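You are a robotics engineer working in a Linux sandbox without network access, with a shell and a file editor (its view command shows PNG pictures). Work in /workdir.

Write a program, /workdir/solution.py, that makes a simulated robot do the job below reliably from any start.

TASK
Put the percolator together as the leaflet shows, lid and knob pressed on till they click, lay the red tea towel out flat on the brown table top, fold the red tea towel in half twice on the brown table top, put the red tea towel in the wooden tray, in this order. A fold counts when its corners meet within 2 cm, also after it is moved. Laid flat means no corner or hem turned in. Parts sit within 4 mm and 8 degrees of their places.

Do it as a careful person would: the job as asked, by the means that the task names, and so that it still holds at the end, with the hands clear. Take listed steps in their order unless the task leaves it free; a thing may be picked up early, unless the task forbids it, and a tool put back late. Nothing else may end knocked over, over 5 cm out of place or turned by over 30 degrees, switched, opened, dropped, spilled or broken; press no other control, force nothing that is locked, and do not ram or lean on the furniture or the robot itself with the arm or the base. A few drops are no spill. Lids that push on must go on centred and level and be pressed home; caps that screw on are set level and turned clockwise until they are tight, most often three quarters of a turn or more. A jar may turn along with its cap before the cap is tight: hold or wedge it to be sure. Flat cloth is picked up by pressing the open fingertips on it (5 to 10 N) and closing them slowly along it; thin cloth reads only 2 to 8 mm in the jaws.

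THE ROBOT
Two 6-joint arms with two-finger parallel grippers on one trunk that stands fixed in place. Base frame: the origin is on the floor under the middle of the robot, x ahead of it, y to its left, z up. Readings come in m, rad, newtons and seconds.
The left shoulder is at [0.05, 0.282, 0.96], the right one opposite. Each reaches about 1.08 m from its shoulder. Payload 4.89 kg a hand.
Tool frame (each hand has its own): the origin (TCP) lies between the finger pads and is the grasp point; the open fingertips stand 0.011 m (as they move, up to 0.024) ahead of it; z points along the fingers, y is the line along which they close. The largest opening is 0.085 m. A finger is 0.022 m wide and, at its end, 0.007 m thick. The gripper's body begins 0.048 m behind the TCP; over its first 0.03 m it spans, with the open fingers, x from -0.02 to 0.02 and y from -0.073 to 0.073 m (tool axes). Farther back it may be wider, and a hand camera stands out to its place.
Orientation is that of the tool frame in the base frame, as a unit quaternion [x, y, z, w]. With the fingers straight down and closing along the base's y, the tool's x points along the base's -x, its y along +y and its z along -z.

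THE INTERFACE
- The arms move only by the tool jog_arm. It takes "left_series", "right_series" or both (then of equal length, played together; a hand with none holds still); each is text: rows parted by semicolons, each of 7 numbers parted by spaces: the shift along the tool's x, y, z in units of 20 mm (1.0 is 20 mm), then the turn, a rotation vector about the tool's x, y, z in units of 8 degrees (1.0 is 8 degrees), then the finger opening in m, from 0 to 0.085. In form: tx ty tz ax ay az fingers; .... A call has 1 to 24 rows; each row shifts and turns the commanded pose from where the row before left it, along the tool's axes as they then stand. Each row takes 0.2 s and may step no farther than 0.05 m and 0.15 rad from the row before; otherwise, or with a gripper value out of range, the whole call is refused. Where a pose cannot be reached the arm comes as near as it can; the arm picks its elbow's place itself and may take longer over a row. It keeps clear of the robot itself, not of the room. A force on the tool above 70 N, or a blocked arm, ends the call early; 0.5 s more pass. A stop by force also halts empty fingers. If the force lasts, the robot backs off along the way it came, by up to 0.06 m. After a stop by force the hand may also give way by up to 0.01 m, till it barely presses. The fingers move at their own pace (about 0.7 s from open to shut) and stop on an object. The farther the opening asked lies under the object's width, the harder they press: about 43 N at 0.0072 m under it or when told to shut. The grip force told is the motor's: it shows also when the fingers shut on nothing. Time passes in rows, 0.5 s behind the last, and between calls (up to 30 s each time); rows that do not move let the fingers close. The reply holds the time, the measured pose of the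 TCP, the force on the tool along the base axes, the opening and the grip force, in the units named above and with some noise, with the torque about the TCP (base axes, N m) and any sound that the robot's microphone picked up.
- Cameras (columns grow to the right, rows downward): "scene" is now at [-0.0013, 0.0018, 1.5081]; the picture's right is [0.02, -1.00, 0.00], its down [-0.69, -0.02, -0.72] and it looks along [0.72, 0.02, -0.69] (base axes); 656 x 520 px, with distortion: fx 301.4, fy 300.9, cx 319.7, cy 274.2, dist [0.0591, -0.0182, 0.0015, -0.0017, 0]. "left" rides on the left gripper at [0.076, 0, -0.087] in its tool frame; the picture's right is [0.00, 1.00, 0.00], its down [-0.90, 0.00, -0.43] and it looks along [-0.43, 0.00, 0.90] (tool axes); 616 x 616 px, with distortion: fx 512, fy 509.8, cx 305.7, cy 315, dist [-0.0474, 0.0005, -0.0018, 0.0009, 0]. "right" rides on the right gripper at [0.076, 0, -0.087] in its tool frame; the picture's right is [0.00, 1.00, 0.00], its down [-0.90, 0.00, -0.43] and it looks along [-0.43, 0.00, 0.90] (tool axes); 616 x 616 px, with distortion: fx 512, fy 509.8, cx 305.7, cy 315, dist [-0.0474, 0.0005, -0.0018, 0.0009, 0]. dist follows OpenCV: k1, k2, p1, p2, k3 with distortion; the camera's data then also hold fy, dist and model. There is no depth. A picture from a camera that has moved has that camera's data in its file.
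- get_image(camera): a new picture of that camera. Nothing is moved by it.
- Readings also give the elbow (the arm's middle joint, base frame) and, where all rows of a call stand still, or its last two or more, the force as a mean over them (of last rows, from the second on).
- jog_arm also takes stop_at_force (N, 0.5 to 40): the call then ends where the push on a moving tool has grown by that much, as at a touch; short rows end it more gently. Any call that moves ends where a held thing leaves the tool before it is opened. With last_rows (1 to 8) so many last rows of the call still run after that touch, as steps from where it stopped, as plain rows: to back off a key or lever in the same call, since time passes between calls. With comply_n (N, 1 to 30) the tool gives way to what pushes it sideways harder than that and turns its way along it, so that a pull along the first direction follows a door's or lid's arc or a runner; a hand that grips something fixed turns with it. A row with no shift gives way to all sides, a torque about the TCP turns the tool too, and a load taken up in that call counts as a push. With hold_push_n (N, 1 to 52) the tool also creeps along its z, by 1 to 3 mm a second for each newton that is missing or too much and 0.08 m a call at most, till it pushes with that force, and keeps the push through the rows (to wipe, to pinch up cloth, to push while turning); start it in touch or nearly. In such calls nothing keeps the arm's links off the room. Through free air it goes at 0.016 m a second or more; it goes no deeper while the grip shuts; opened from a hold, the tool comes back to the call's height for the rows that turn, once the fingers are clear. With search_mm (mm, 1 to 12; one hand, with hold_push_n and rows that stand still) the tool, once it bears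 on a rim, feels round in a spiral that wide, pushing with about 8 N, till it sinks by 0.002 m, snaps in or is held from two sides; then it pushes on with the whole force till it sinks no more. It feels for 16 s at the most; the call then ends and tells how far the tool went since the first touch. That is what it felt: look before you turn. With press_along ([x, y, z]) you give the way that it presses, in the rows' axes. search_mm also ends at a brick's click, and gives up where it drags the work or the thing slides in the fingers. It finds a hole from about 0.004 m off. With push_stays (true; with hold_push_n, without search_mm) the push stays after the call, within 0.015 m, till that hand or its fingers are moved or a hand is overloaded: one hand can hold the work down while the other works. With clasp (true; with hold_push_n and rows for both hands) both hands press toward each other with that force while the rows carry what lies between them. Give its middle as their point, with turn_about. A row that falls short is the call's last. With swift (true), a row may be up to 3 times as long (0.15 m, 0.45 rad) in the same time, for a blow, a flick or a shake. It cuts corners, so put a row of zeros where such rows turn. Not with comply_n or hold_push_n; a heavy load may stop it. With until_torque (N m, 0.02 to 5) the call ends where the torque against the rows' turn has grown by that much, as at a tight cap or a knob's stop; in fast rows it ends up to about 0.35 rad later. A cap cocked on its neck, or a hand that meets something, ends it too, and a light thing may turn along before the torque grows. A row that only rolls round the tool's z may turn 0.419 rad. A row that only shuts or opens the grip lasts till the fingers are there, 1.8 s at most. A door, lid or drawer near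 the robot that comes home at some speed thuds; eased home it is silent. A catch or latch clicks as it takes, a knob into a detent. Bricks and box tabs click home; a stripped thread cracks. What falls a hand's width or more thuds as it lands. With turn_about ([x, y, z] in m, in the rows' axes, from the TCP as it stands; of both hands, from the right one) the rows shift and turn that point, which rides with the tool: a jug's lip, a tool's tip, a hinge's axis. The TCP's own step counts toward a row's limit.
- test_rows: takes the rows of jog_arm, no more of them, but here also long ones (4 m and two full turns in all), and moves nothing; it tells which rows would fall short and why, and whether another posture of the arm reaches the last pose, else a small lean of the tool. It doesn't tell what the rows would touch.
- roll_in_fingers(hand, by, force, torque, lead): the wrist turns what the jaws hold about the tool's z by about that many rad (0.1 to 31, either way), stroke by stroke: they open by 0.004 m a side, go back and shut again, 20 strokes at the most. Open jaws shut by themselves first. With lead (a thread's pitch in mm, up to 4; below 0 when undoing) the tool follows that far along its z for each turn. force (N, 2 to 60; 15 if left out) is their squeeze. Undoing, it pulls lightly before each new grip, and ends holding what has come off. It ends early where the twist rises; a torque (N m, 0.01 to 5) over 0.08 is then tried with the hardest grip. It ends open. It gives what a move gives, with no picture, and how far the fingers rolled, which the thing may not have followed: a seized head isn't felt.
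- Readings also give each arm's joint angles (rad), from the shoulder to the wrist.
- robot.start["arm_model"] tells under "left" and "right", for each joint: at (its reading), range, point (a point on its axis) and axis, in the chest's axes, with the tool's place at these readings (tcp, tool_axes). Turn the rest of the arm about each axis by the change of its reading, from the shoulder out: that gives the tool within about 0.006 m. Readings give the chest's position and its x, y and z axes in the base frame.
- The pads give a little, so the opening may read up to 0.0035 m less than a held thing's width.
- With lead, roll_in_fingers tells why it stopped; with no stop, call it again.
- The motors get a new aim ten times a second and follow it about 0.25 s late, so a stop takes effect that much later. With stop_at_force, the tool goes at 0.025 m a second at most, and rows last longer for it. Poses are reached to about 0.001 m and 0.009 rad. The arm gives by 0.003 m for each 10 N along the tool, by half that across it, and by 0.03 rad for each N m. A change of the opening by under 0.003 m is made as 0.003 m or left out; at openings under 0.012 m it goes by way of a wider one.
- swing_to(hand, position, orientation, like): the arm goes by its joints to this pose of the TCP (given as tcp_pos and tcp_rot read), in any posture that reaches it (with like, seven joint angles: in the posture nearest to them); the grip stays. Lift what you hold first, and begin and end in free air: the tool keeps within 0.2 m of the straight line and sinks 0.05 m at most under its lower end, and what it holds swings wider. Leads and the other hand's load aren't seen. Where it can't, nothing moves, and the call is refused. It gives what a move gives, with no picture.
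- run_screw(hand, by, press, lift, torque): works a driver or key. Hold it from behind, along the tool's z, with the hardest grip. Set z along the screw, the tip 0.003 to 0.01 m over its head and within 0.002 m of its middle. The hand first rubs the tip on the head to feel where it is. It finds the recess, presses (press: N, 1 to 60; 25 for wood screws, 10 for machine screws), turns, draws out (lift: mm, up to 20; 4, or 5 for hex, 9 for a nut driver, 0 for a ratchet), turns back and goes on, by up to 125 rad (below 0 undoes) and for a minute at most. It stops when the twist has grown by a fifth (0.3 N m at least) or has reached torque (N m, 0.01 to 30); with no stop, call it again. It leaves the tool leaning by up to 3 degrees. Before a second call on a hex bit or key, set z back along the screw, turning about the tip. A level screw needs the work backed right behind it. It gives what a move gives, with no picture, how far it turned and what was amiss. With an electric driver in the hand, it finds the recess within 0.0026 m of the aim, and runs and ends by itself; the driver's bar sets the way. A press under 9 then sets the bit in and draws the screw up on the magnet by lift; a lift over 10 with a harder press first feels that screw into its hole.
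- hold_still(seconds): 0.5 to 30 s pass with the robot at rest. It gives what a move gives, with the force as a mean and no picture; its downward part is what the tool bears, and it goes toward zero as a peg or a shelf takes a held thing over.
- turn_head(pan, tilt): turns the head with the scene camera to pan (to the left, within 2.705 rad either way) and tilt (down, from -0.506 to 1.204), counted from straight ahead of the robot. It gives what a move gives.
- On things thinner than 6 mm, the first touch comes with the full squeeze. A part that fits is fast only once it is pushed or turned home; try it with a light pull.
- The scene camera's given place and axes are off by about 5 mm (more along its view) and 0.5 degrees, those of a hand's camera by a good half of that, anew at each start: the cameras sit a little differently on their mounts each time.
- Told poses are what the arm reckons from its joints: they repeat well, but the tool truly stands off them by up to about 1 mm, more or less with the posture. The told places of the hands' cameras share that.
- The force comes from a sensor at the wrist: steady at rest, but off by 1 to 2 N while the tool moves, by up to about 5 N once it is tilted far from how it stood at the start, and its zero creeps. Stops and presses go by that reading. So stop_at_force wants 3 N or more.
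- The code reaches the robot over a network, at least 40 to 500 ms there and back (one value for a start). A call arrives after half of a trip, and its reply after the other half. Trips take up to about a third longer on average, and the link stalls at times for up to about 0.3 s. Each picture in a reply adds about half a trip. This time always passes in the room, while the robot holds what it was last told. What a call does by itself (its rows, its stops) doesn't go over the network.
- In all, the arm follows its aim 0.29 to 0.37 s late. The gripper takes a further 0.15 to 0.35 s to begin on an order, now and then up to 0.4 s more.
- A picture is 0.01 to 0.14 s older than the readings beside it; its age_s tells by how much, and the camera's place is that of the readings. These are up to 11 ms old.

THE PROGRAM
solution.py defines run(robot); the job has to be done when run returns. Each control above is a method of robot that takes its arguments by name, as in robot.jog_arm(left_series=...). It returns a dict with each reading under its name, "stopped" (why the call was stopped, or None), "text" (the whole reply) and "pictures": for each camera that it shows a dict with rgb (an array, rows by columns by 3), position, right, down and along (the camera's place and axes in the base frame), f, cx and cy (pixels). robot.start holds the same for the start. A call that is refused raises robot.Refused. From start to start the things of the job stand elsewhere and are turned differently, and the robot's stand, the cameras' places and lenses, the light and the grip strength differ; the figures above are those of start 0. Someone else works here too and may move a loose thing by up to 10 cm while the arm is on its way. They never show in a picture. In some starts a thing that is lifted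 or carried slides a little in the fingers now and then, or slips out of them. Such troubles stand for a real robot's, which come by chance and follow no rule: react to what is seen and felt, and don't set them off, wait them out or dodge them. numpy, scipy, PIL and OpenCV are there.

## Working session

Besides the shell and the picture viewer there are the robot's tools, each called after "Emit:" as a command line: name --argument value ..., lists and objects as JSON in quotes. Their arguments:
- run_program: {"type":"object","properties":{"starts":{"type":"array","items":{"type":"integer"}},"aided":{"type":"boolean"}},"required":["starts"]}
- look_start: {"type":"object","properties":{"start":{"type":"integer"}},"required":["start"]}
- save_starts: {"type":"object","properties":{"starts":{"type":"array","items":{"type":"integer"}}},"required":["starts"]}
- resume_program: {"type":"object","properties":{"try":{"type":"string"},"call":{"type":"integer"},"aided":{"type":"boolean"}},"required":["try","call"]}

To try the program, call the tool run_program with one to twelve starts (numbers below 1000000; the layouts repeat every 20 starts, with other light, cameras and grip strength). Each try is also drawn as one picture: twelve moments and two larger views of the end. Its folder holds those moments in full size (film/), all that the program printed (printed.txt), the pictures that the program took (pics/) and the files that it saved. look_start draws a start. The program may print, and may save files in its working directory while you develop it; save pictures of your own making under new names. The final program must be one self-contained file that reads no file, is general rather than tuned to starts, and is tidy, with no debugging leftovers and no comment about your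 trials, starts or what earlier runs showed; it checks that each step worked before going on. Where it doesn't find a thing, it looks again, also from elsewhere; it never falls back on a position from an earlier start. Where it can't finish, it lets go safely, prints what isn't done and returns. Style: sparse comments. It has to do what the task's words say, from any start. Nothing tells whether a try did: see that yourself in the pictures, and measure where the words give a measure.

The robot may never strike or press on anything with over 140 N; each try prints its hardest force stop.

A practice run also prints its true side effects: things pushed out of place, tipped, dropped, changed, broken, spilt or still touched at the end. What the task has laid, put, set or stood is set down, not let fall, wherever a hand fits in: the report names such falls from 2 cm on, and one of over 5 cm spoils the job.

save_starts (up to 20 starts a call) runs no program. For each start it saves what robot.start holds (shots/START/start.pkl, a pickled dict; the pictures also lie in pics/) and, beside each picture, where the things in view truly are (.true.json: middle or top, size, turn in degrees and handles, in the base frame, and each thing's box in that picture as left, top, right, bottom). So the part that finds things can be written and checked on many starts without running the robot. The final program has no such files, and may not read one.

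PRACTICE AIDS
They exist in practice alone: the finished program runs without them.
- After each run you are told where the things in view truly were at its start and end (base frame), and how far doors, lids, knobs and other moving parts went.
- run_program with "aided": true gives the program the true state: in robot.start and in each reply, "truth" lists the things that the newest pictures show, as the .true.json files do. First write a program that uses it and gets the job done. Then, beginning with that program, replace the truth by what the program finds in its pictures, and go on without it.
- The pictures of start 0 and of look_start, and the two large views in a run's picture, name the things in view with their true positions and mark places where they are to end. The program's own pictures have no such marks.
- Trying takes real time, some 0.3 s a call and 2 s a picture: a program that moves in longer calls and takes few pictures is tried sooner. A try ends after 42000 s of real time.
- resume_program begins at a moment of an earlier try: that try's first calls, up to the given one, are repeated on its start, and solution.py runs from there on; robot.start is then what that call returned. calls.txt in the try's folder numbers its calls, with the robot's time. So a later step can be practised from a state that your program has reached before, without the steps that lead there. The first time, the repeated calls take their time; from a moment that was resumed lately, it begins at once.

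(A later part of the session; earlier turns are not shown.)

```bash
cd /workdir; ls; wc -l src/*.py
```

```text
dev
fake.py
full.sh
last.sh
lg.sh
lib.py
mk.sh
mont.py
pics
pics.py
res.py
runs
shots
solution.py
src
src_old5
src_old7
src_old8
src_old9
start0
sv.py
t1.py
t10.py
t11.py
t12.py
t13.py
t14.py
t15.py
t16.py
t2.py
t3.py
t4.py
t5.py
t6.py
t7.py
t8.py
t9.py
tp.py
truthlib.py
v
vis.py
   96 src/a_geo.py
  131 src/b_eye.py
   94 src/c_parts.py
  135 src/d_rig.py
  303 src/e_pot.py
  242 src/f_cloth.py
  234 src/g_towel.py
  317 src/h_job.py
   24 src/z_run.py
 1576 total
```

```bash
cd /workdir; cat src/h_job.py
```

```text
# Spreading, folding and putting away the towel

AWAY, BACK, LEFT, RIGHT = X[:2], -X[:2], Y[:2], -Y[:2]
OVERHANG = 0.034


def sidelong(tips, yaw, roll=0.0):
    """The pose with the shut fingertips there, pointing ahead, one over the other unless they are rolled to the right."""
    R = tool(yaw, 76, 90 - roll)
    return tips - R[:, 2] * tip_ahead(0), R


class Towel(ClothHands):
    def __init__(self, rig, posts):
        super().__init__(rig, posts)
        self.hem_side, self.doubted, self.length, self.width = {}, [], 0, 0

    def at_corner(self, hand, tip, other):
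        """A pinch across that hem of the corner which runs most nearly toward the other place."""
        for hem in sorted(tip.edges, key=lambda edge: edge @ (tip.at - other)):
            inward = left_of(hem) * np.sign(left_of(hem) @ (tip.edges[0] + tip.edges[1]))
            along = 0.02 + 0.04 / np.tan(np.radians(np.clip(tip.angle, 45, 90)))
            pinch = self.aim(hand, tip.at + along * hem + (INSET + SPAN) * inward, SPAN / 2 * inward, (-hem, hem))
            if pinch:
                self.hem_side[hand] = np.sign(pinch.R[:2, 0] @ hem)
                return pinch

    def worth(self, tip):
        return tip.score - 0.5 * sum(norm(tip.at - place) < 0.06 for place in self.doubted)

    def take(self, pinches, sight):
        if not self.pinch(pinches, sight, 10):
            self.doubted += [p.spot - 2 * p.sweep for hand, p in pinches.items() if hand not in self.holders]
            self.let_go([hand for hand in pinches if len(pinches) == 2 or hand not in self.holders])
            raise Again("the pinch took nothing")

    def trail(self):
        """Hangs the towel from one hand and draws it down to that hand's side, so that the farthest corner trails."""
        hand = self.holders[0]
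        lo, hi = self.room(0.85)
        first, last = (max(lo, -0.25), min(hi - 0.01, 0.2))[::hand.side]
        self.fly({})
        rise, top = (hand.leaning(at(xy, height), tool()) for xy, height in (((0.78, (hand.pos[1] + first) / 2), 0.34), ((0.76, first), 0.49)))
        self.carry({hand: [(hand.pos + UP * 0.06,), rise, top]})
        self.rig.wait()
        SCENE("hung", [hand])
        self.carry({hand: [hand.leaning(at((0.765, first + 0.12 * (last - first)), 0.42), tool()),
                           (at((0.75, last - 0.04 * hand.side), 0.08), tool()), (at((0.745, last), 0.045),)]}, speed=0.15)
        self.centre, self.doubted = np.array([0.77, (first + last) / 2]), []

    def drag(self, sight):
        """Takes the heap where it lies thick and hangs it out."""
        depth = cv2.distanceTransform(sight.mask.astype(np.uint8), cv2.DIST_L2, 3)
        spots = on_plan(np.argwhere(depth > min(0.6 * depth.max(), 28))[::60, ::-1])
        for spot in sorted(spots, key=lambda p: 0.2 * sum(norm(p - q) < 0.04 for q in self.doubted) - norm(p - sight.centre)):
            for hand in sorted(self.hands, key=lambda h: -h.side * spot[1]):
                p = self.aim(hand, spot, np.zeros(2), [-toward(hand.bearing(spot))], 0.06)
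                if p:
                    self.doubted.append(spot)
                    self.fly({hand: (on_tips(spot, p.R, 0.07, p.span), p.R, p.span)})
                    hand.feel(on_tips(spot, p.R, 0, p.span), force=6)
                    hand.grip(0)
                    SHOT("heap", [hand])
                    if hand.width > 0.0006:
                        self.holders = [hand]
                        self.trail()
                    return self.let_go([hand])
        raise Trouble("the towel is out of reach")

    def hang_wide(self, x, way, run, height, lean):
        """Hangs the towel taut between the hands; gives the ends and the tools' axes for its lay, and its span."""
        lo, hi = self.room()
        middle, gap = min(max(0, lo + 0.2), hi - 0.2), min(norm(self.rig.left.pos - self.rig.right.pos) - 0.01, 0.32)
        upright = {hand: facing((0, -hand.side * self.hem_side[hand])) for hand in self.hands}
        self.hang({hand: np.array([x, middle + hand.side * gap / 2]) for hand in self.hands}, upright, way, run, height, lean)
        gap = self.stretch()
        self.centre = np.array([0.77, middle])
        return {hand: np.array([x, middle + hand.side * min(gap, 0.4) / 2]) for hand in self.hands}, upright, gap

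    def lay_away(self):
        """Lays the towel away from the robot, so that the free corners come to lie near it."""
        ends, upright, gap = self.hang_wide(0.88, AWAY, 0.225, 0.29, 0)
        if gap < 0.25:
            self.let_go(self.holders[:1])
            return self.trail()
        for hand, end in ends.items():
            R = trailing(upright[hand], AWAY, -20)
            while abs(end[1]) > 0.1 and clearance(on_tips(end, R, 0.02), R, 0.035, self.obstacles()) < 0.012:
                end[1] -= 0.005 * hand.side
        self.sweep(ends, upright, AWAY, [(0.215, 0.23, 15), (0.045, 0.05, 0), (0, 0.02, -20)])
        patch = on_plan_box((0.69, ends[self.rig.right][1] + 0.01), (0.82, ends[self.rig.left][1] - 0.01))
        covered = cloth_mask(*plan_of(self.rig.scene()))[0][patch].mean()
        log("covered", covered)
        self.doubted = [end + AWAY * 0.03 for end in ends.values()]
        self.let_go(self.holders[:2 if covered > 0.92 else 1], AWAY)

    def lay_flat(self):
        ends, upright, _ = self.hang_wide(0.7, BACK, 0.24, 0.26, 30)
        self.sweep(ends, upright, BACK, [(0.22, 0.225, 30), (0.03, 0.045, 0), (0, 0.028, -20)])
        self.sweep(ends, upright, BACK, [(0, 0.004, -20)], 0.05)
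        self.stroke_off(ends, upright, BACK)
        self.doubted = [end + BACK * 0.05 for end in ends.values()]

    def take_pair(self, sight):
        """Takes two corners and lays the towel anew; False if no such pair shows."""
        options = []
        for a in sight.tips:
            for b in sight.tips:
                line = a.at - b.at
                if line[1] > 0.6 * norm(line) and 0.3 < norm(line) < 0.5:
                    hem = min(max(-edge @ unit(line) for edge in a.edges), max(edge @ unit(line) for edge in b.edges)) > 0.9
                    least = min(self.worth(a), self.worth(b)) + 0.5 * hem
                    near_hem = hem and cross(line, sight.centre - b.at) < -0.09 * norm(line)
                    options += [(least + 0.2 * near_hem, a, b, near_hem)] * int(least > 0.1)
        for _, a, b, near_hem in sorted(options, key=lambda o: -o[0]):
            pinches = {hand: self.at_corner(hand, tip, other.at) for hand, tip, other in zip(self.hands, (a, b), (b, a))}
            if all(pinches.values()):
                log("== pair", a.at, b.at, near_hem)
                self.take(pinches, sight)
                self.lay_flat() if near_hem else self.lay_away()
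                return True
        return False

    def take_first(self, sight):
        for tip in sorted(sight.tips, key=self.worth, reverse=True):
            for hand in sorted(self.hands, key=lambda h: -h.side * tip.at[1]):
                pinch = self.worth(tip) > -0.1 and self.at_corner(hand, tip, tip.at - Y[:2] * hand.side)
                if pinch:
                    log("== first", tip.at)
                    self.take({hand: pinch}, sight)
                    self.trail()
                    return True
        return False

    def take_second(self, sight):
        """Takes a corner with the free hand, if it can the one at the other end of the long hem."""
        hand, held = self.free[0], self.holders[0].pos[:2]
        tips = [tip for tip in sight.tips if (tip.at - held)[1] * hand.side > 0.2]
        farthest = max([norm(tip.at - held) for tip in tips if tip.score > -0.6] + [norm(place - held) for place in self.doubted], default=0)

        def worth(tip):
            return self.worth(tip) + 0.4 * (0.28 < norm(tip.at - held) < farthest - 0.025) - 0.4 * (norm(tip.at - held) < 0.27)

        for tip in sorted(tips, key=worth, reverse=True):
            pinch = worth(tip) > -0.6 and self.at_corner(hand, tip, held)
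            if pinch:
                log("== second", tip.at, norm(tip.at - held), farthest)
                self.take({hand: pinch}, sight)
                self.lay_away()
                return True
        return False

    def recover(self):
        """Brings the towel down if a hand holds it in the air."""
        if len(self.holders) == 2:
            self.let_go(self.holders[:1])
        if self.holders and self.holders[0].pos[2] > TABLE + 0.07:
            self.trail()

    def spread(self):
        """Takes the towel by one corner after another till it lies flat; gives what shows of it then."""
        for _ in range(16):
            try:
                self.recover()
                sight = self.survey()
                if self.holders:
                    if not self.take_second(sight):
                        self.let_go(self.holders)
                elif lies_flat(sight):
                    return sight
                elif not (self.take_pair(sight) or self.take_first(sight)):
                    self.drag(sight)
            except Again as why:
                log("AGAIN", why)
        raise Trouble("the towel does not lie flat")

    def pinch_up(self, pinches, sight):
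        if not all(pinches.values()):
            raise Again("the towel is out of reach")
        for push in (7, 10, 10):
            if self.pinch({hand: p for hand, p in pinches.items() if hand not in self.holders}, sight, push):
                return
        raise Again("the pinch took nothing")

    def fold_across(self, sight):
        """Lifts the towel by the middles of its long hems and draws the hanging halves up over the table's edge."""
        near, far = midline(sight.mask)
        line, drop = unit(far - near), self.length / 2 - SPAN / 2
        self.pinch_up({hand: self.aim(hand, spot, np.zeros(2), [-line], leans=leans) for hand, spot, leans
                       in zip(self.hands, (near + 0.026 * line, far - 0.026 * line), ([25], [0, 10, 20, 25]))}, sight)
        ridge = np.array([FRONT + 0.025 + drop, min(-0.03, self.room(0.9)[1] - 0.17)])
        ends = {hand: ridge + hand.side * LEFT * (norm(far - near) / 2 - 0.026) for hand in self.hands}
        upright = {hand: turn(UP, -90 - heading(line)) @ hand.R for hand in self.hands}
        self.hang(ends, upright, AWAY, drop + 0.067, drop + 0.035, 15)
        self.sweep(ends, upright, AWAY, [(drop + 0.06, 0.08, 25), (drop - 0.02, 0.035, 25), (0.05, 0.018, 15), (0, 0.008, 10)], 0.1)
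        self.let_go(self.hands, AWAY, 0.024)
        self.centre = ridge - AWAY * drop / 2

    def stroke(self, hand, first, last, span, push, **options):
        """Leads the fingertips, pressed on the cloth, from one place and pose to another."""
        (start, R0), (end, R1) = first, last
        spin = Rot.from_matrix(R1 @ R0.T).as_rotvec()
        shares = np.r_[[0] * 5, np.linspace(0, 1, 4 + int(norm(end - start) / 0.007)), 1]
        axes = Rot.from_rotvec(np.outer(shares, spin)).as_matrix() @ R0
        rows = [(on_tips(start + (end - start) * s, R, 0.007, span), R, span) for s, R in zip(shares, axes)]
        self.rig.play({hand: rows}, hold_push_n=push, **options)
        SHOT("stroked", [hand])

    def bring_to_edge(self, length, width):
        """Checks the fold, then draws the towel along till its hems stand out over the table's edge; gives what shows of it."""
        hand, sight = self.rig.left, self.survey()
        if not is_folded(sight, length, width):
            raise Again("the fold is not true")
        depth = norm(np.subtract(*midline(sight.mask)))
        for _ in range(4):
            near, crease = midline(sight.mask)
            line = unit(crease - near)
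            hems = crease - depth * line
            log("edge?", hems, heading(line))
            if abs(hems[0] - FRONT + OVERHANG) < 0.008 and abs(heading(line)) < 3:
                return sight
            first, last = hems + 0.052 * line, np.array([FRONT - OVERHANG + 0.05, np.clip(hems[1], -0.12, 0.02)])
            try:
                self.come_down({hand: Pinch(first, np.zeros(2), facing(-line), 0.075, 0)}, sight)
                self.stroke(hand, (first, facing(-line)), (last, facing(BACK)), 0.075, 4)
                hand.shift(UP * 0.05, speed=0.08)
                self.centre = sight.centre + last - first
            except Again as why:
                log("AGAIN", why)
            sight = self.survey()
        raise Again("the hems don't come to the edge")

    def take_hems(self, y, yaw):
        """Takes all the layers by their faces where they stand out over the table's edge; the lower finger rises along its front."""
        hand = self.rig.left
        pos, R = sidelong(at((FRONT - 0.004, y), 0.004), yaw)
        rows = [(pos + 0.9 * X * (tip_ahead(0) - tip_ahead(w) + 0.12 * w) - UP * 0.07 * w, R, w) for w in np.linspace(OPEN, 0, 10)]
        self.fly({hand: (pos + [-0.04, 0, 0.06], R, OPEN)})
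        hand.move((rows[0][0] - X * 0.055,), speed=0.1)
        hand.feel(rows[0][0])
        SHOT("round", [hand])
        self.rig.play({hand: rows})
        hand.grip(0)
        SHOT("gripped", [hand])
        self.holders = [hand]
        if hand.width < 0.001:
            raise Again("the hems were missed")

    def fold_lengthwise(self, sight):
        """Takes the left end of the doubled towel by its corners and by its crease, and turns it over onto the right end."""
        (left, right), (near, crease) = self.hands, midline(sight.mask)
        line = unit(crease - near)
        side, front, far = left_of(line), near + line * (FRONT - 0.004 - near[0]), crease - 0.011 * line
        (front, reach), (far, wide) = span_at(sight.mask, front, line, 0.035), span_at(sight.mask, far, line, -0.015)
        reach, wide = reach - 0.017, wide - 0.041
        log("ends", front, reach, far, wide, heading(line))
        self.take_hems((front + side * reach)[1], heading(line))
        self.pinch_up({right: self.aim(right, far + side * wide, -side * 0.018, [-line], 0.036, leans=[0])}, sight)
        front = (left.pos + left.R[:, 2] * tip_ahead(0))[:2] - side * reach
        routes, upright = {hand: [] for hand in self.hands}, facing(-line)
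        for angle in range(15, 181, 15):
            across, up = toward(angle)
            height, R = 0.7 * reach * up + 0.005 + 0.007 * angle / 180, trailing(upright, -side, 40 * angle / 180)
            routes[left].append(sidelong(at(front + side * reach * across, height), heading(line), angle))
            routes[right].append((on_tips(far + side * wide * across, R, height * (0.6 + 0.4 * wide / reach)), R))
        for part in (slice(6), slice(6, None)):
            if not self.carry({hand: route[part] for hand, route in routes.items()}, speed=0.08):
                raise Again("the way was blocked")
            SHOT("turned", self.hands)
        self.let_go([right], -side, 0.024)
        self.let_go([left], width=0.012)
        self.centre = (front + far - side * reach) / 2

    def stow(self, sight):
        """Takes the folded towel by the end where its corners meet and lays it in the tray."""
        hand, drop, aside = self.rig.left, self.length / 2 - 0.03, 0.012
        way = -self.tray.along * np.sign(self.tray.along[0])
        self.take_hems(midline(sight.mask)[0][1] + aside, 0)
        self.carry({hand: [(hand.pos + [0.005, 0, 0.04],), (hand.pos + [0.08, 0, 0.17], trailing(facing(RIGHT), BACK, 50)),
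                           (hand.pos + [0.13, 0, drop + 0.06], trailing(facing(RIGHT), BACK, 30))]}, speed=0.1)
        ends, upright = {hand: self.tray.centre + way * (drop / 2 - 0.028) - left_of(way) * aside}, {hand: facing(left_of(way))}
        self.hang(ends, upright, way, drop + 0.005, drop + 0.06, 30)
        self.sweep(ends, upright, way, [(drop + 0.005, drop + 0.01, 30), (0.5 * drop, 0.6 * drop, 30), (0.03, 0.045, 25), (0, 0.016, 20)], 0.08)
        self.let_go([hand], width=0.025)
        self.centre = self.tray.centre

    def is_stowed(self):
        sight = see_towel([self.find_tray()], 0.012)
        if sight is None:
            return False
        points = on_plan(np.argwhere(sight.mask)[:, ::-1]) - self.tray.centre
        reach = np.abs(points @ np.array([self.tray.along, left_of(self.tray.along)]).T).max(0)
        log("stowed?", reach, TRUTH("red tea towel"), MEET())
        return is_folded(sight, self.length / 2, self.width / 2) and (reach < np.array(TRAY) / 2).all()

    def put_down(self):
        self.recover()
        self.let_go(self.holders)

    def run(self):
        for _ in range(4):
            try:
                self.put_down()
                self.find_tray()
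                sight = self.spread()
                _, _, self.length, self.width = oblong(sight.mask)
                self.fold_across(sight)
                self.fold_lengthwise(self.bring_to_edge(self.width, self.length / 2))
                self.find_tray()
                self.stow(self.bring_to_edge(self.length / 2, self.width / 2))
                if self.is_stowed():
                    return
            except Again as why:
                log("AGAIN (whole)", why)
        raise Trouble("the towel does not lie folded in the tray")
```

```bash
cd /workdir; cat src/g_towel.py; cat dev/x4.py; cat res.py; cat full.sh
```

```text
# Handling cloth

SPAN, INSET, FLAP = 0.044, 0.013, 0.045
# spot: where the jaws shut; sweep: how far they travel to it while they shut; R: the tool's axes; span: the opening before;
# rise: how much higher the inner finger stands than the outer one, which travels
Pinch = namedtuple("Pinch", "spot sweep R span rise")


    """The towel has to be looked at anew."""


def flat3(xy):
    return np.r_[xy[:2], 0.0]


def facing(camera_side, lean=0.0):
    """Fingers down with the camera toward this side, leaning by lean away from it."""
    return tool(heading(-np.asarray(camera_side)), lean)


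def on_tips(xy, R, height, width=0.0):
    """The TCP's place for the fingertips at this place and height over the table."""
    return at(xy - R[:2, 2] * tip_ahead(width), height + tip_drop(R, width))


def trailing(R, way, degrees):
    """The tool tipped so that its fingertips lag behind on this way."""
    return turn(flat3(left_of(way)), degrees) @ R


def shutting(pinch, share, height):
    """The tool's pose when this share of the pinch is made."""
    tilt = np.arcsin(np.clip(pinch.rise / (pinch.span * (1 - share) + 0.01), -0.35, 0.35))
    R = trailing(pinch.R, -pinch.sweep, np.degrees(tilt))
    return on_tips(pinch.spot - pinch.sweep * (1 - share), R, height, pinch.span * (1 - share)), R


class ClothHands:
    def __init__(self, rig, posts):
        self.rig, self.hands, self.posts = rig, (rig.left, rig.right), posts
        self.tray, self.centre, self.holders = None, np.array([0.88, 0.1]), []

    @property
    def free(self):
        return [hand for hand in self.hands if hand not in self.holders]

    def fly(self, goals):
        """Takes the free hands to their poses from above; one that has none gets out of the way."""
        routes = {}
        for hand in self.free:
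            pos, R, width = goals.get(hand) or (at((0.6, 0.45 * hand.side), 0.36), tool(), OPEN)
            height = 0.22 if min(pos[1], hand.pos[1]) < self.posts[0][1] + 0.2 else 0.12
            routes[hand] = [hand.leaning(at(hand.pos, max(hand.pos[2] - TABLE, height)), hand.R),
                            (*hand.leaning(at(pos, max(pos[2] - TABLE, height)), R), width), (pos, R)]
        if routes and not self.rig.glide(routes):
            for hand in self.free:
                hand.move((hand.pos + [-0.02, 0.08 * hand.side, 0.05],), hand.leaning(at((0.62, 0.4 * hand.side), 0.3), tool()))
            raise Again("the way was blocked")

    def overlook(self, centre):
        x = np.clip(centre[0] - 0.075, 0.66, 0.72)
        R = tool(0, np.clip(np.degrees(np.arctan((centre[0] - 0.075 - x) / 0.47)), 0, 25))
        y = np.clip(centre[1], -0.15, 0.25)
        self.fly({hand: (*hand.leaning(at((x, y + 0.13 * hand.side), 0.38), R), OPEN) for hand in self.free})
        return [hand.look() for hand in self.free]

    def survey(self):
        for retry in (self.centre, (0.78, 0.0), (0.95, 0.1), (0.85, 0.35), (0.8, -0.2)):
            sight = see_towel(self.overlook(retry))
            if sight and not sight.whole and not self.holders:
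                sight = see_towel(self.overlook(sight.centre))
            if sight:
                self.centre = sight.centre
                log("sight", sight.whole, sight.centre, [(t.at.round(3).tolist(), round(t.angle), round(t.score, 2)) for t in sight.tips], TRUTH("red tea towel"))
                return sight
        raise Trouble("the towel was not found")

    def find_tray(self):
        """Notes where the tray stands; gives the view of it."""
        guess = self.tray or see_tray(self.rig.scene())
        for x, y in ([guess.centre] if guess else []) + [(0.87, 0.42), (0.87, 0.62), (0.87, 0.25)]:
            self.fly({self.rig.left: (at((min(x - 0.1, 0.76), y), 0.36), tool(0, 8), OPEN)})
            view = self.rig.left.look()
            self.tray = see_tray(view)
            if self.tray:
                return view
        raise Trouble("the tray was not found")

    def rim(self):
        corners = corners_of(self.tray)
        return np.vstack([np.linspace(a, b, 30) for a, b in zip(corners, np.roll(corners, 1, 0))])

    def room(self, depth=1.0):
        """The span of y in which the hands are clear of the percolator and of the tray, up to this x."""
        rim = self.rim()
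        return self.posts[0][1] + 0.16, min(rim[rim[:, 0] < depth, 1].min(initial=1) - 0.03, 0.3)

    def obstacles(self):
        return self.posts + [(*p, 0.002, 0.03) for p in self.rim()]

    def fits(self, hand, pinch):
        posts = self.obstacles() + [(*pinch.spot, 5, -0.006)]
        first, last = shutting(pinch, 0, 0), shutting(pinch, 1, 0)
        return (min(pinch.spot[0], (pinch.spot - 2 * pinch.sweep)[0]) > FRONT + 0.016
                and min(clearance(*first, pinch.span, posts), clearance(*last, 0, posts)) > 0.003
                and hand.reaches((first[0] + UP * 0.1, first[1]), first, last))

    def aim(self, hand, spot, sweep, sides, span=SPAN, rise=0.0, leans=(0, 10, -10, 20, -20, 30, -30)):
        """A pinch there that the hand can make, with its camera toward one of these sides."""
        options = (Pinch(spot, sweep, facing(side, lean), span, rise) for lean in leans for side in sides)
        return next((pinch for pinch in options if self.fits(hand, pinch)), None)

    def level(self, pinches):
        """Rocks the open jaws on the cloth, to feel how much higher it lies under the inner finger."""
        def rock(rises):
            rows = {}
            for hand, p in pinches.items():
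                pos, R = shutting(p._replace(rise=rises[hand]), 0, 0)
                spin = Rot.from_matrix(hand.R.T @ R).as_rotvec()
                rows[hand] = [(hand.pos + flat3(pos - hand.pos) * s, hand.R @ Rot.from_rotvec(spin * s).as_matrix(), p.span)
                              for s in np.minimum(np.arange(1, 10) / 3, 1)]
            self.rig.play(rows, hold_push_n=7)
            return {hand: hand.pos[2] + 0.0001 * hand.force[2] - tip_drop(hand.R, p.span) for hand, p in pinches.items()}

        outer, inner = rock({hand: 0.006 + p.rise for hand, p in pinches.items()}), rock(dict.fromkeys(pinches, -0.005))
        rises = {hand: np.clip(inner[hand] - outer[hand], -0.005, 0.006 + p.rise) for hand, p in pinches.items()}
        log("level", [round(r * 1000, 1) for r in rises.values()], [round((z - TABLE) * 1000, 1) for z in outer.values()])
        rock(rises)
        return {hand: p._replace(rise=rises[hand]) for hand, p in pinches.items()}

    def shut(self, pinches, push, start):
        """Presses the fingertips on the cloth and shuts them along it; the fingers follow their orders two rows after the arm."""
        rows = {}
        for hand, p in pinches.items():
            first = np.clip(1 - hand.width / p.span, 0, 1)
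            shares = np.r_[[first] * start, np.linspace(first, 1, 10)[1:], 1, 1, 1]
            lift = UP * (hand.pos - shutting(p, first, -0.002 * first)[0])[2]
            poses = [shutting(p, made, -0.002 * made) for made in shares]
            rows[hand] = [(pos + lift, R, p.span * (1 - asked)) for (pos, R), asked in zip(poses, shares[2:])]
        return self.rig.play(rows, hold_push_n=push)

    def come_down(self, pinches, sight):
        """Brings the open fingertips down to the cloth, if it still lies as it was seen."""
        self.fly({hand: (*shutting(p, 0, 0.07), p.span) for hand, p in pinches.items()})
        if any(has_moved(sight, hand.look(), p.spot) for hand, p in pinches.items()):
            raise Again("the towel was moved")
        self.rig.glide({hand: [shutting(p, 0, 0.007)] for hand, p in pinches.items()}, speed=0.07)

    def pinch(self, pinches, sight, push=7):
        """Pinches the cloth up; True if each of these hands holds it."""
        self.come_down(pinches, sight)
        SHOT("over", pinches)
        if any(p.sweep.any() for p in pinches.values()):
            pinches = self.level(pinches)
        for start in (8, 4, 4):
            if self.shut(pinches, push, start):
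                break
        SHOT("shut", pinches)
        self.rig.glide({hand: [(hand.pos + UP * (0.006 + 0.0005 * push), None, 0)] for hand in pinches}, speed=0.05)
        SHOT("lifted", pinches)
        self.holders += [hand for hand in pinches if hand.width > 0.0006]
        return all(hand in self.holders for hand in pinches)

    def carry(self, routes, **options):
        """Moves the hands that hold the towel, and makes sure that they still do."""
        arrived = self.rig.glide(routes, **options)
        held = [hand for hand in self.holders if hand.width > 0.0006]
        if held != self.holders:
            self.holders = held
            raise Again("the towel slipped")
        return arrived

    def hang(self, ends, upright, way, run, height, lean):
        """Lifts the towel and wheels it round to where a lay along this way begins."""
        axes = {hand: trailing(upright[hand], way, lean) for hand in ends}
        first, last = np.array([hand.pos for hand in ends]), np.array([on_tips(end - way * run, axes[hand], height) for hand, end in ends.items()])
        before, after = first - first.mean(0), last - last.mean(0)
        spin = (heading(after[0]) - heading(before[0]) + 180) % 360 - 180
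        routes = {hand: [(hand.pos + UP * 0.04,)] for hand in ends}
        for s, risen in ((0.2, 0.6), (0.45, 1), (0.7, 1), (1, 1)):
            places = (1 - s) * (first.mean(0) + before @ turn(UP, spin * s).T) + s * (last.mean(0) + after @ turn(UP, spin * (s - 1)).T)
            places[:, 2] = first[:, 2] + (last - first)[:, 2] * risen
            for i, hand in enumerate(ends):
                R = axes_of((1 - s) * hand.angles(first[i], hand.R) + s * hand.angles(last[i], axes[hand]))
                routes[hand].append(hand.leaning(places[i], R))
        if not self.carry(routes, speed=0.15):
            raise Again("the way was blocked")
        self.rig.wait()
        SCENE("hung", ends)

    def stretch(self):
        """Draws the hands apart till the cloth is taut; gives their distance."""
        left, right = self.hands
        spare = (0.45 - norm(left.pos - right.pos)) / 2
        self.carry({hand: [(hand.pos + Y * hand.side * spare,)] for hand in self.hands}, speed=0.01, ease=0, stop_at_force=4)
        log("taut", norm(left.pos - right.pos), left.force, right.force)
        return norm(left.pos - right.pos)

    def sweep(self, ends, upright, way, steps, speed=0.12):
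        """Leads the hands along the way to their ends; a step is (distance before the end, height, lean)."""
        def pose(hand, back, height, lean):
            R = trailing(upright[hand], way, lean)
            return on_tips(ends[hand] - way * back, R, height), R

        if not self.carry({hand: [pose(hand, *step) for step in steps] for hand in ends}, speed=speed):
            raise Again("the way was blocked")

    def let_go(self, hands, side=None, width=0.035):
        """Opens the jaws, toward this side alone if one is given, and draws the hands back."""
        if hands:
            SHOT("down", hands)
            aside = {hand: 0 * UP if side is None else hand.R[:, 1] * np.sign(hand.R[:2, 1] @ side) * width / 2 for hand in hands}
            self.rig.play({hand: [(hand.pos + aside[hand] * s, hand.R, width * s) for s in (0.25, 0.5, 0.75, 1, 1, 1)] for hand in hands})
            self.holders = [hand for hand in self.holders if hand not in hands]
            SHOT("opened", hands)
            self.rig.glide({hand: [(hand.pos - 0.055 * hand.R[:, 2],)] for hand in hands}, speed=0.07)

    def stroke_off(self, ends, upright, way):
        """Lets go of a hem with the outer fingers pressed on it, and strokes it out along the way."""
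        steps = [(0, -20, 0)] * 3 + [(0.001 * i, lean, 0) for i, lean in enumerate((-13, -6, 0, 6, 12), 1)]
        steps += [(0.005 + FLAP * s, 12, SPAN * min(1, 2 * s)) for s in np.linspace(0, 1, 13)[1:]]
        rows = {hand: [] for hand in ends}
        for hand, end in ends.items():
            for on, lean, width in steps:
                R = trailing(upright[hand], way, lean)
                rows[hand].append((on_tips(end + way * (on - width / 2) + Y[:2] * hand.side * 0.06 * on, R, 0.004, width), R, width))
        SHOT("down", ends)
        self.holders = []
        self.rig.play(rows, hold_push_n=4)
        SHOT("smoothed", ends)
        self.rig.glide({hand: [(hand.pos + UP * 0.04,)] for hand in ends}, speed=0.06)
def run(robot):
    rig,pot,towel=resumed(robot); towel.length,towel.width=0.42,0.28; towel.centre=np.array([0.69,-0.03])
    try:
        towel.fold_lengthwise(towel.survey())
        s=towel.survey(); is_folded(s,0.21,0.14)
    except Again as e: log('AGAIN', e)
# res.py RUN devfile : builds solution.py for resume_program (embeds arm model, camera seats, pot and tray)
import sys,re
exec(open('lib.py').read())
run='runs/'+sys.argv[1]; n=int(run.split('start')[-1])%20
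st=pickle.load(open('shots/%d/start.pkl'%n,'rb'))
seats={c:[a.tolist() for a in camera_seat(load(run+'/pics/000_%s.png'%c))] for c in('left','right')}
L=open(run+'/log.txt').read()
pot,spout=re.search(r'STATE (\[.*\]) (\S+)',L).groups()
T=truth(n)['wooden tray inside']
def plain(o):
    if isinstance(o,dict): return {k:plain(v) for k,v in o.items()}
    return o.tolist() if hasattr(o,'tolist') else o
pre='''
_MODEL=%r
_SEATS=%r
def resumed(robot):
    global camera_seat
    spy=Spy(robot); start=dict(robot.hold_still(seconds=0.5)); start['arm_model']=_MODEL; start['pictures']={'left':'left','right':'right'}
    spy.start=start; camera_seat=lambda c:[np.array(a) for a in _SEATS[c]]
    rig=Rig(spy)
    for h in (rig.left,rig.right): h.asked=min(OPEN,h.width) if h.width>0.009 else 0
    pot=Assembly(rig); pot.places[POT.name]=np.array(%s); pot.spout=%s; pot.done=list(PARTS)
    towel=Towel(rig,pot.pot_posts()); towel.tray=Oblong(np.array(%r),toward(%r),*TRAY); towel.centre=np.array([0.77,0.0])
    return rig,pot,towel
'''%(plain(st['arm_model']),seats,pot,spout,T['top'][:2],T['yaw']+90)
src=''.join(open(f).read() for f in sorted(glob.glob('src/[a-y]_*.py')))
open('solution.py','w').write(src+open('dev/dbg.py').read()+pre+open(sys.argv[2]).read())
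#!/bin/bash
# full.sh CAP : dev build of the whole program
cd /workdir; cat src/[a-z]_*.py dev/dbg.py dev/r2.py > solution.py; echo "CAP=${1:-900}" >> solution.py; python3 -m pyflakes solution.py 2>/dev/null; python3 -c "import ast;ast.parse(open('solution.py').read())"
```

Emit:
resume_program --try "032_start55" --call 205 --aided true

```text
start 55: the program ran to its end; ended at 440 s after 40 calls; force stops 0; side effects: none; picture: runs/034_start55/film.png
truly, at the start (base frame, m): percolator pot middle [0.802, -0.204, 0.802], turned 174.0 degrees; pump stem middle [0.657, 0.053, 0.798], turned -151.0 degrees; grounds basket middle [0.888, -0.45, 0.759], turned -70.0 degrees; spreader disc middle [0.685, -0.053, 0.747], turned 28.0 degrees; percolator lid middle [0.725, -0.394, 0.754], turned 33.0 degrees; lid knob middle [0.671, -0.207, 0.753], turned -172.0 degrees; red tea towel middle [0.901, 0.158, 0.759], its own corners [[0.801, 0.152, 0.741], [0.894, 0.202, 0.741], [1.053, 0.233, 0.741], [0.909, 0.085, 0.741]], 28% lying open; brown table top top [0.91, 0.1, 0.74], turned -90.0 degrees; wooden tray inside top [0.802, 0.432, 0.744], turned -86.0 degrees
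truly, at the end (base frame, m): percolator pot middle [0.802, -0.459, 0.802], turned 173.0 degrees; percolator lid middle [0.804, -0.46, 0.873], turned 46.0 degrees; lid knob middle [0.804, -0.46, 0.89], turned -177.0 degrees; red tea towel middle [0.672, -0.105, 0.744], its own corners [[0.581, -0.161, 0.735], [0.571, -0.156, 0.722], [0.564, -0.159, 0.73], [0.584, -0.156, 0.732]], 28% lying open; brown table top top [0.91, 0.1, 0.74], turned -90.0 degrees; wooden tray inside top [0.802, 0.432, 0.744], turned -86.0 degrees
```

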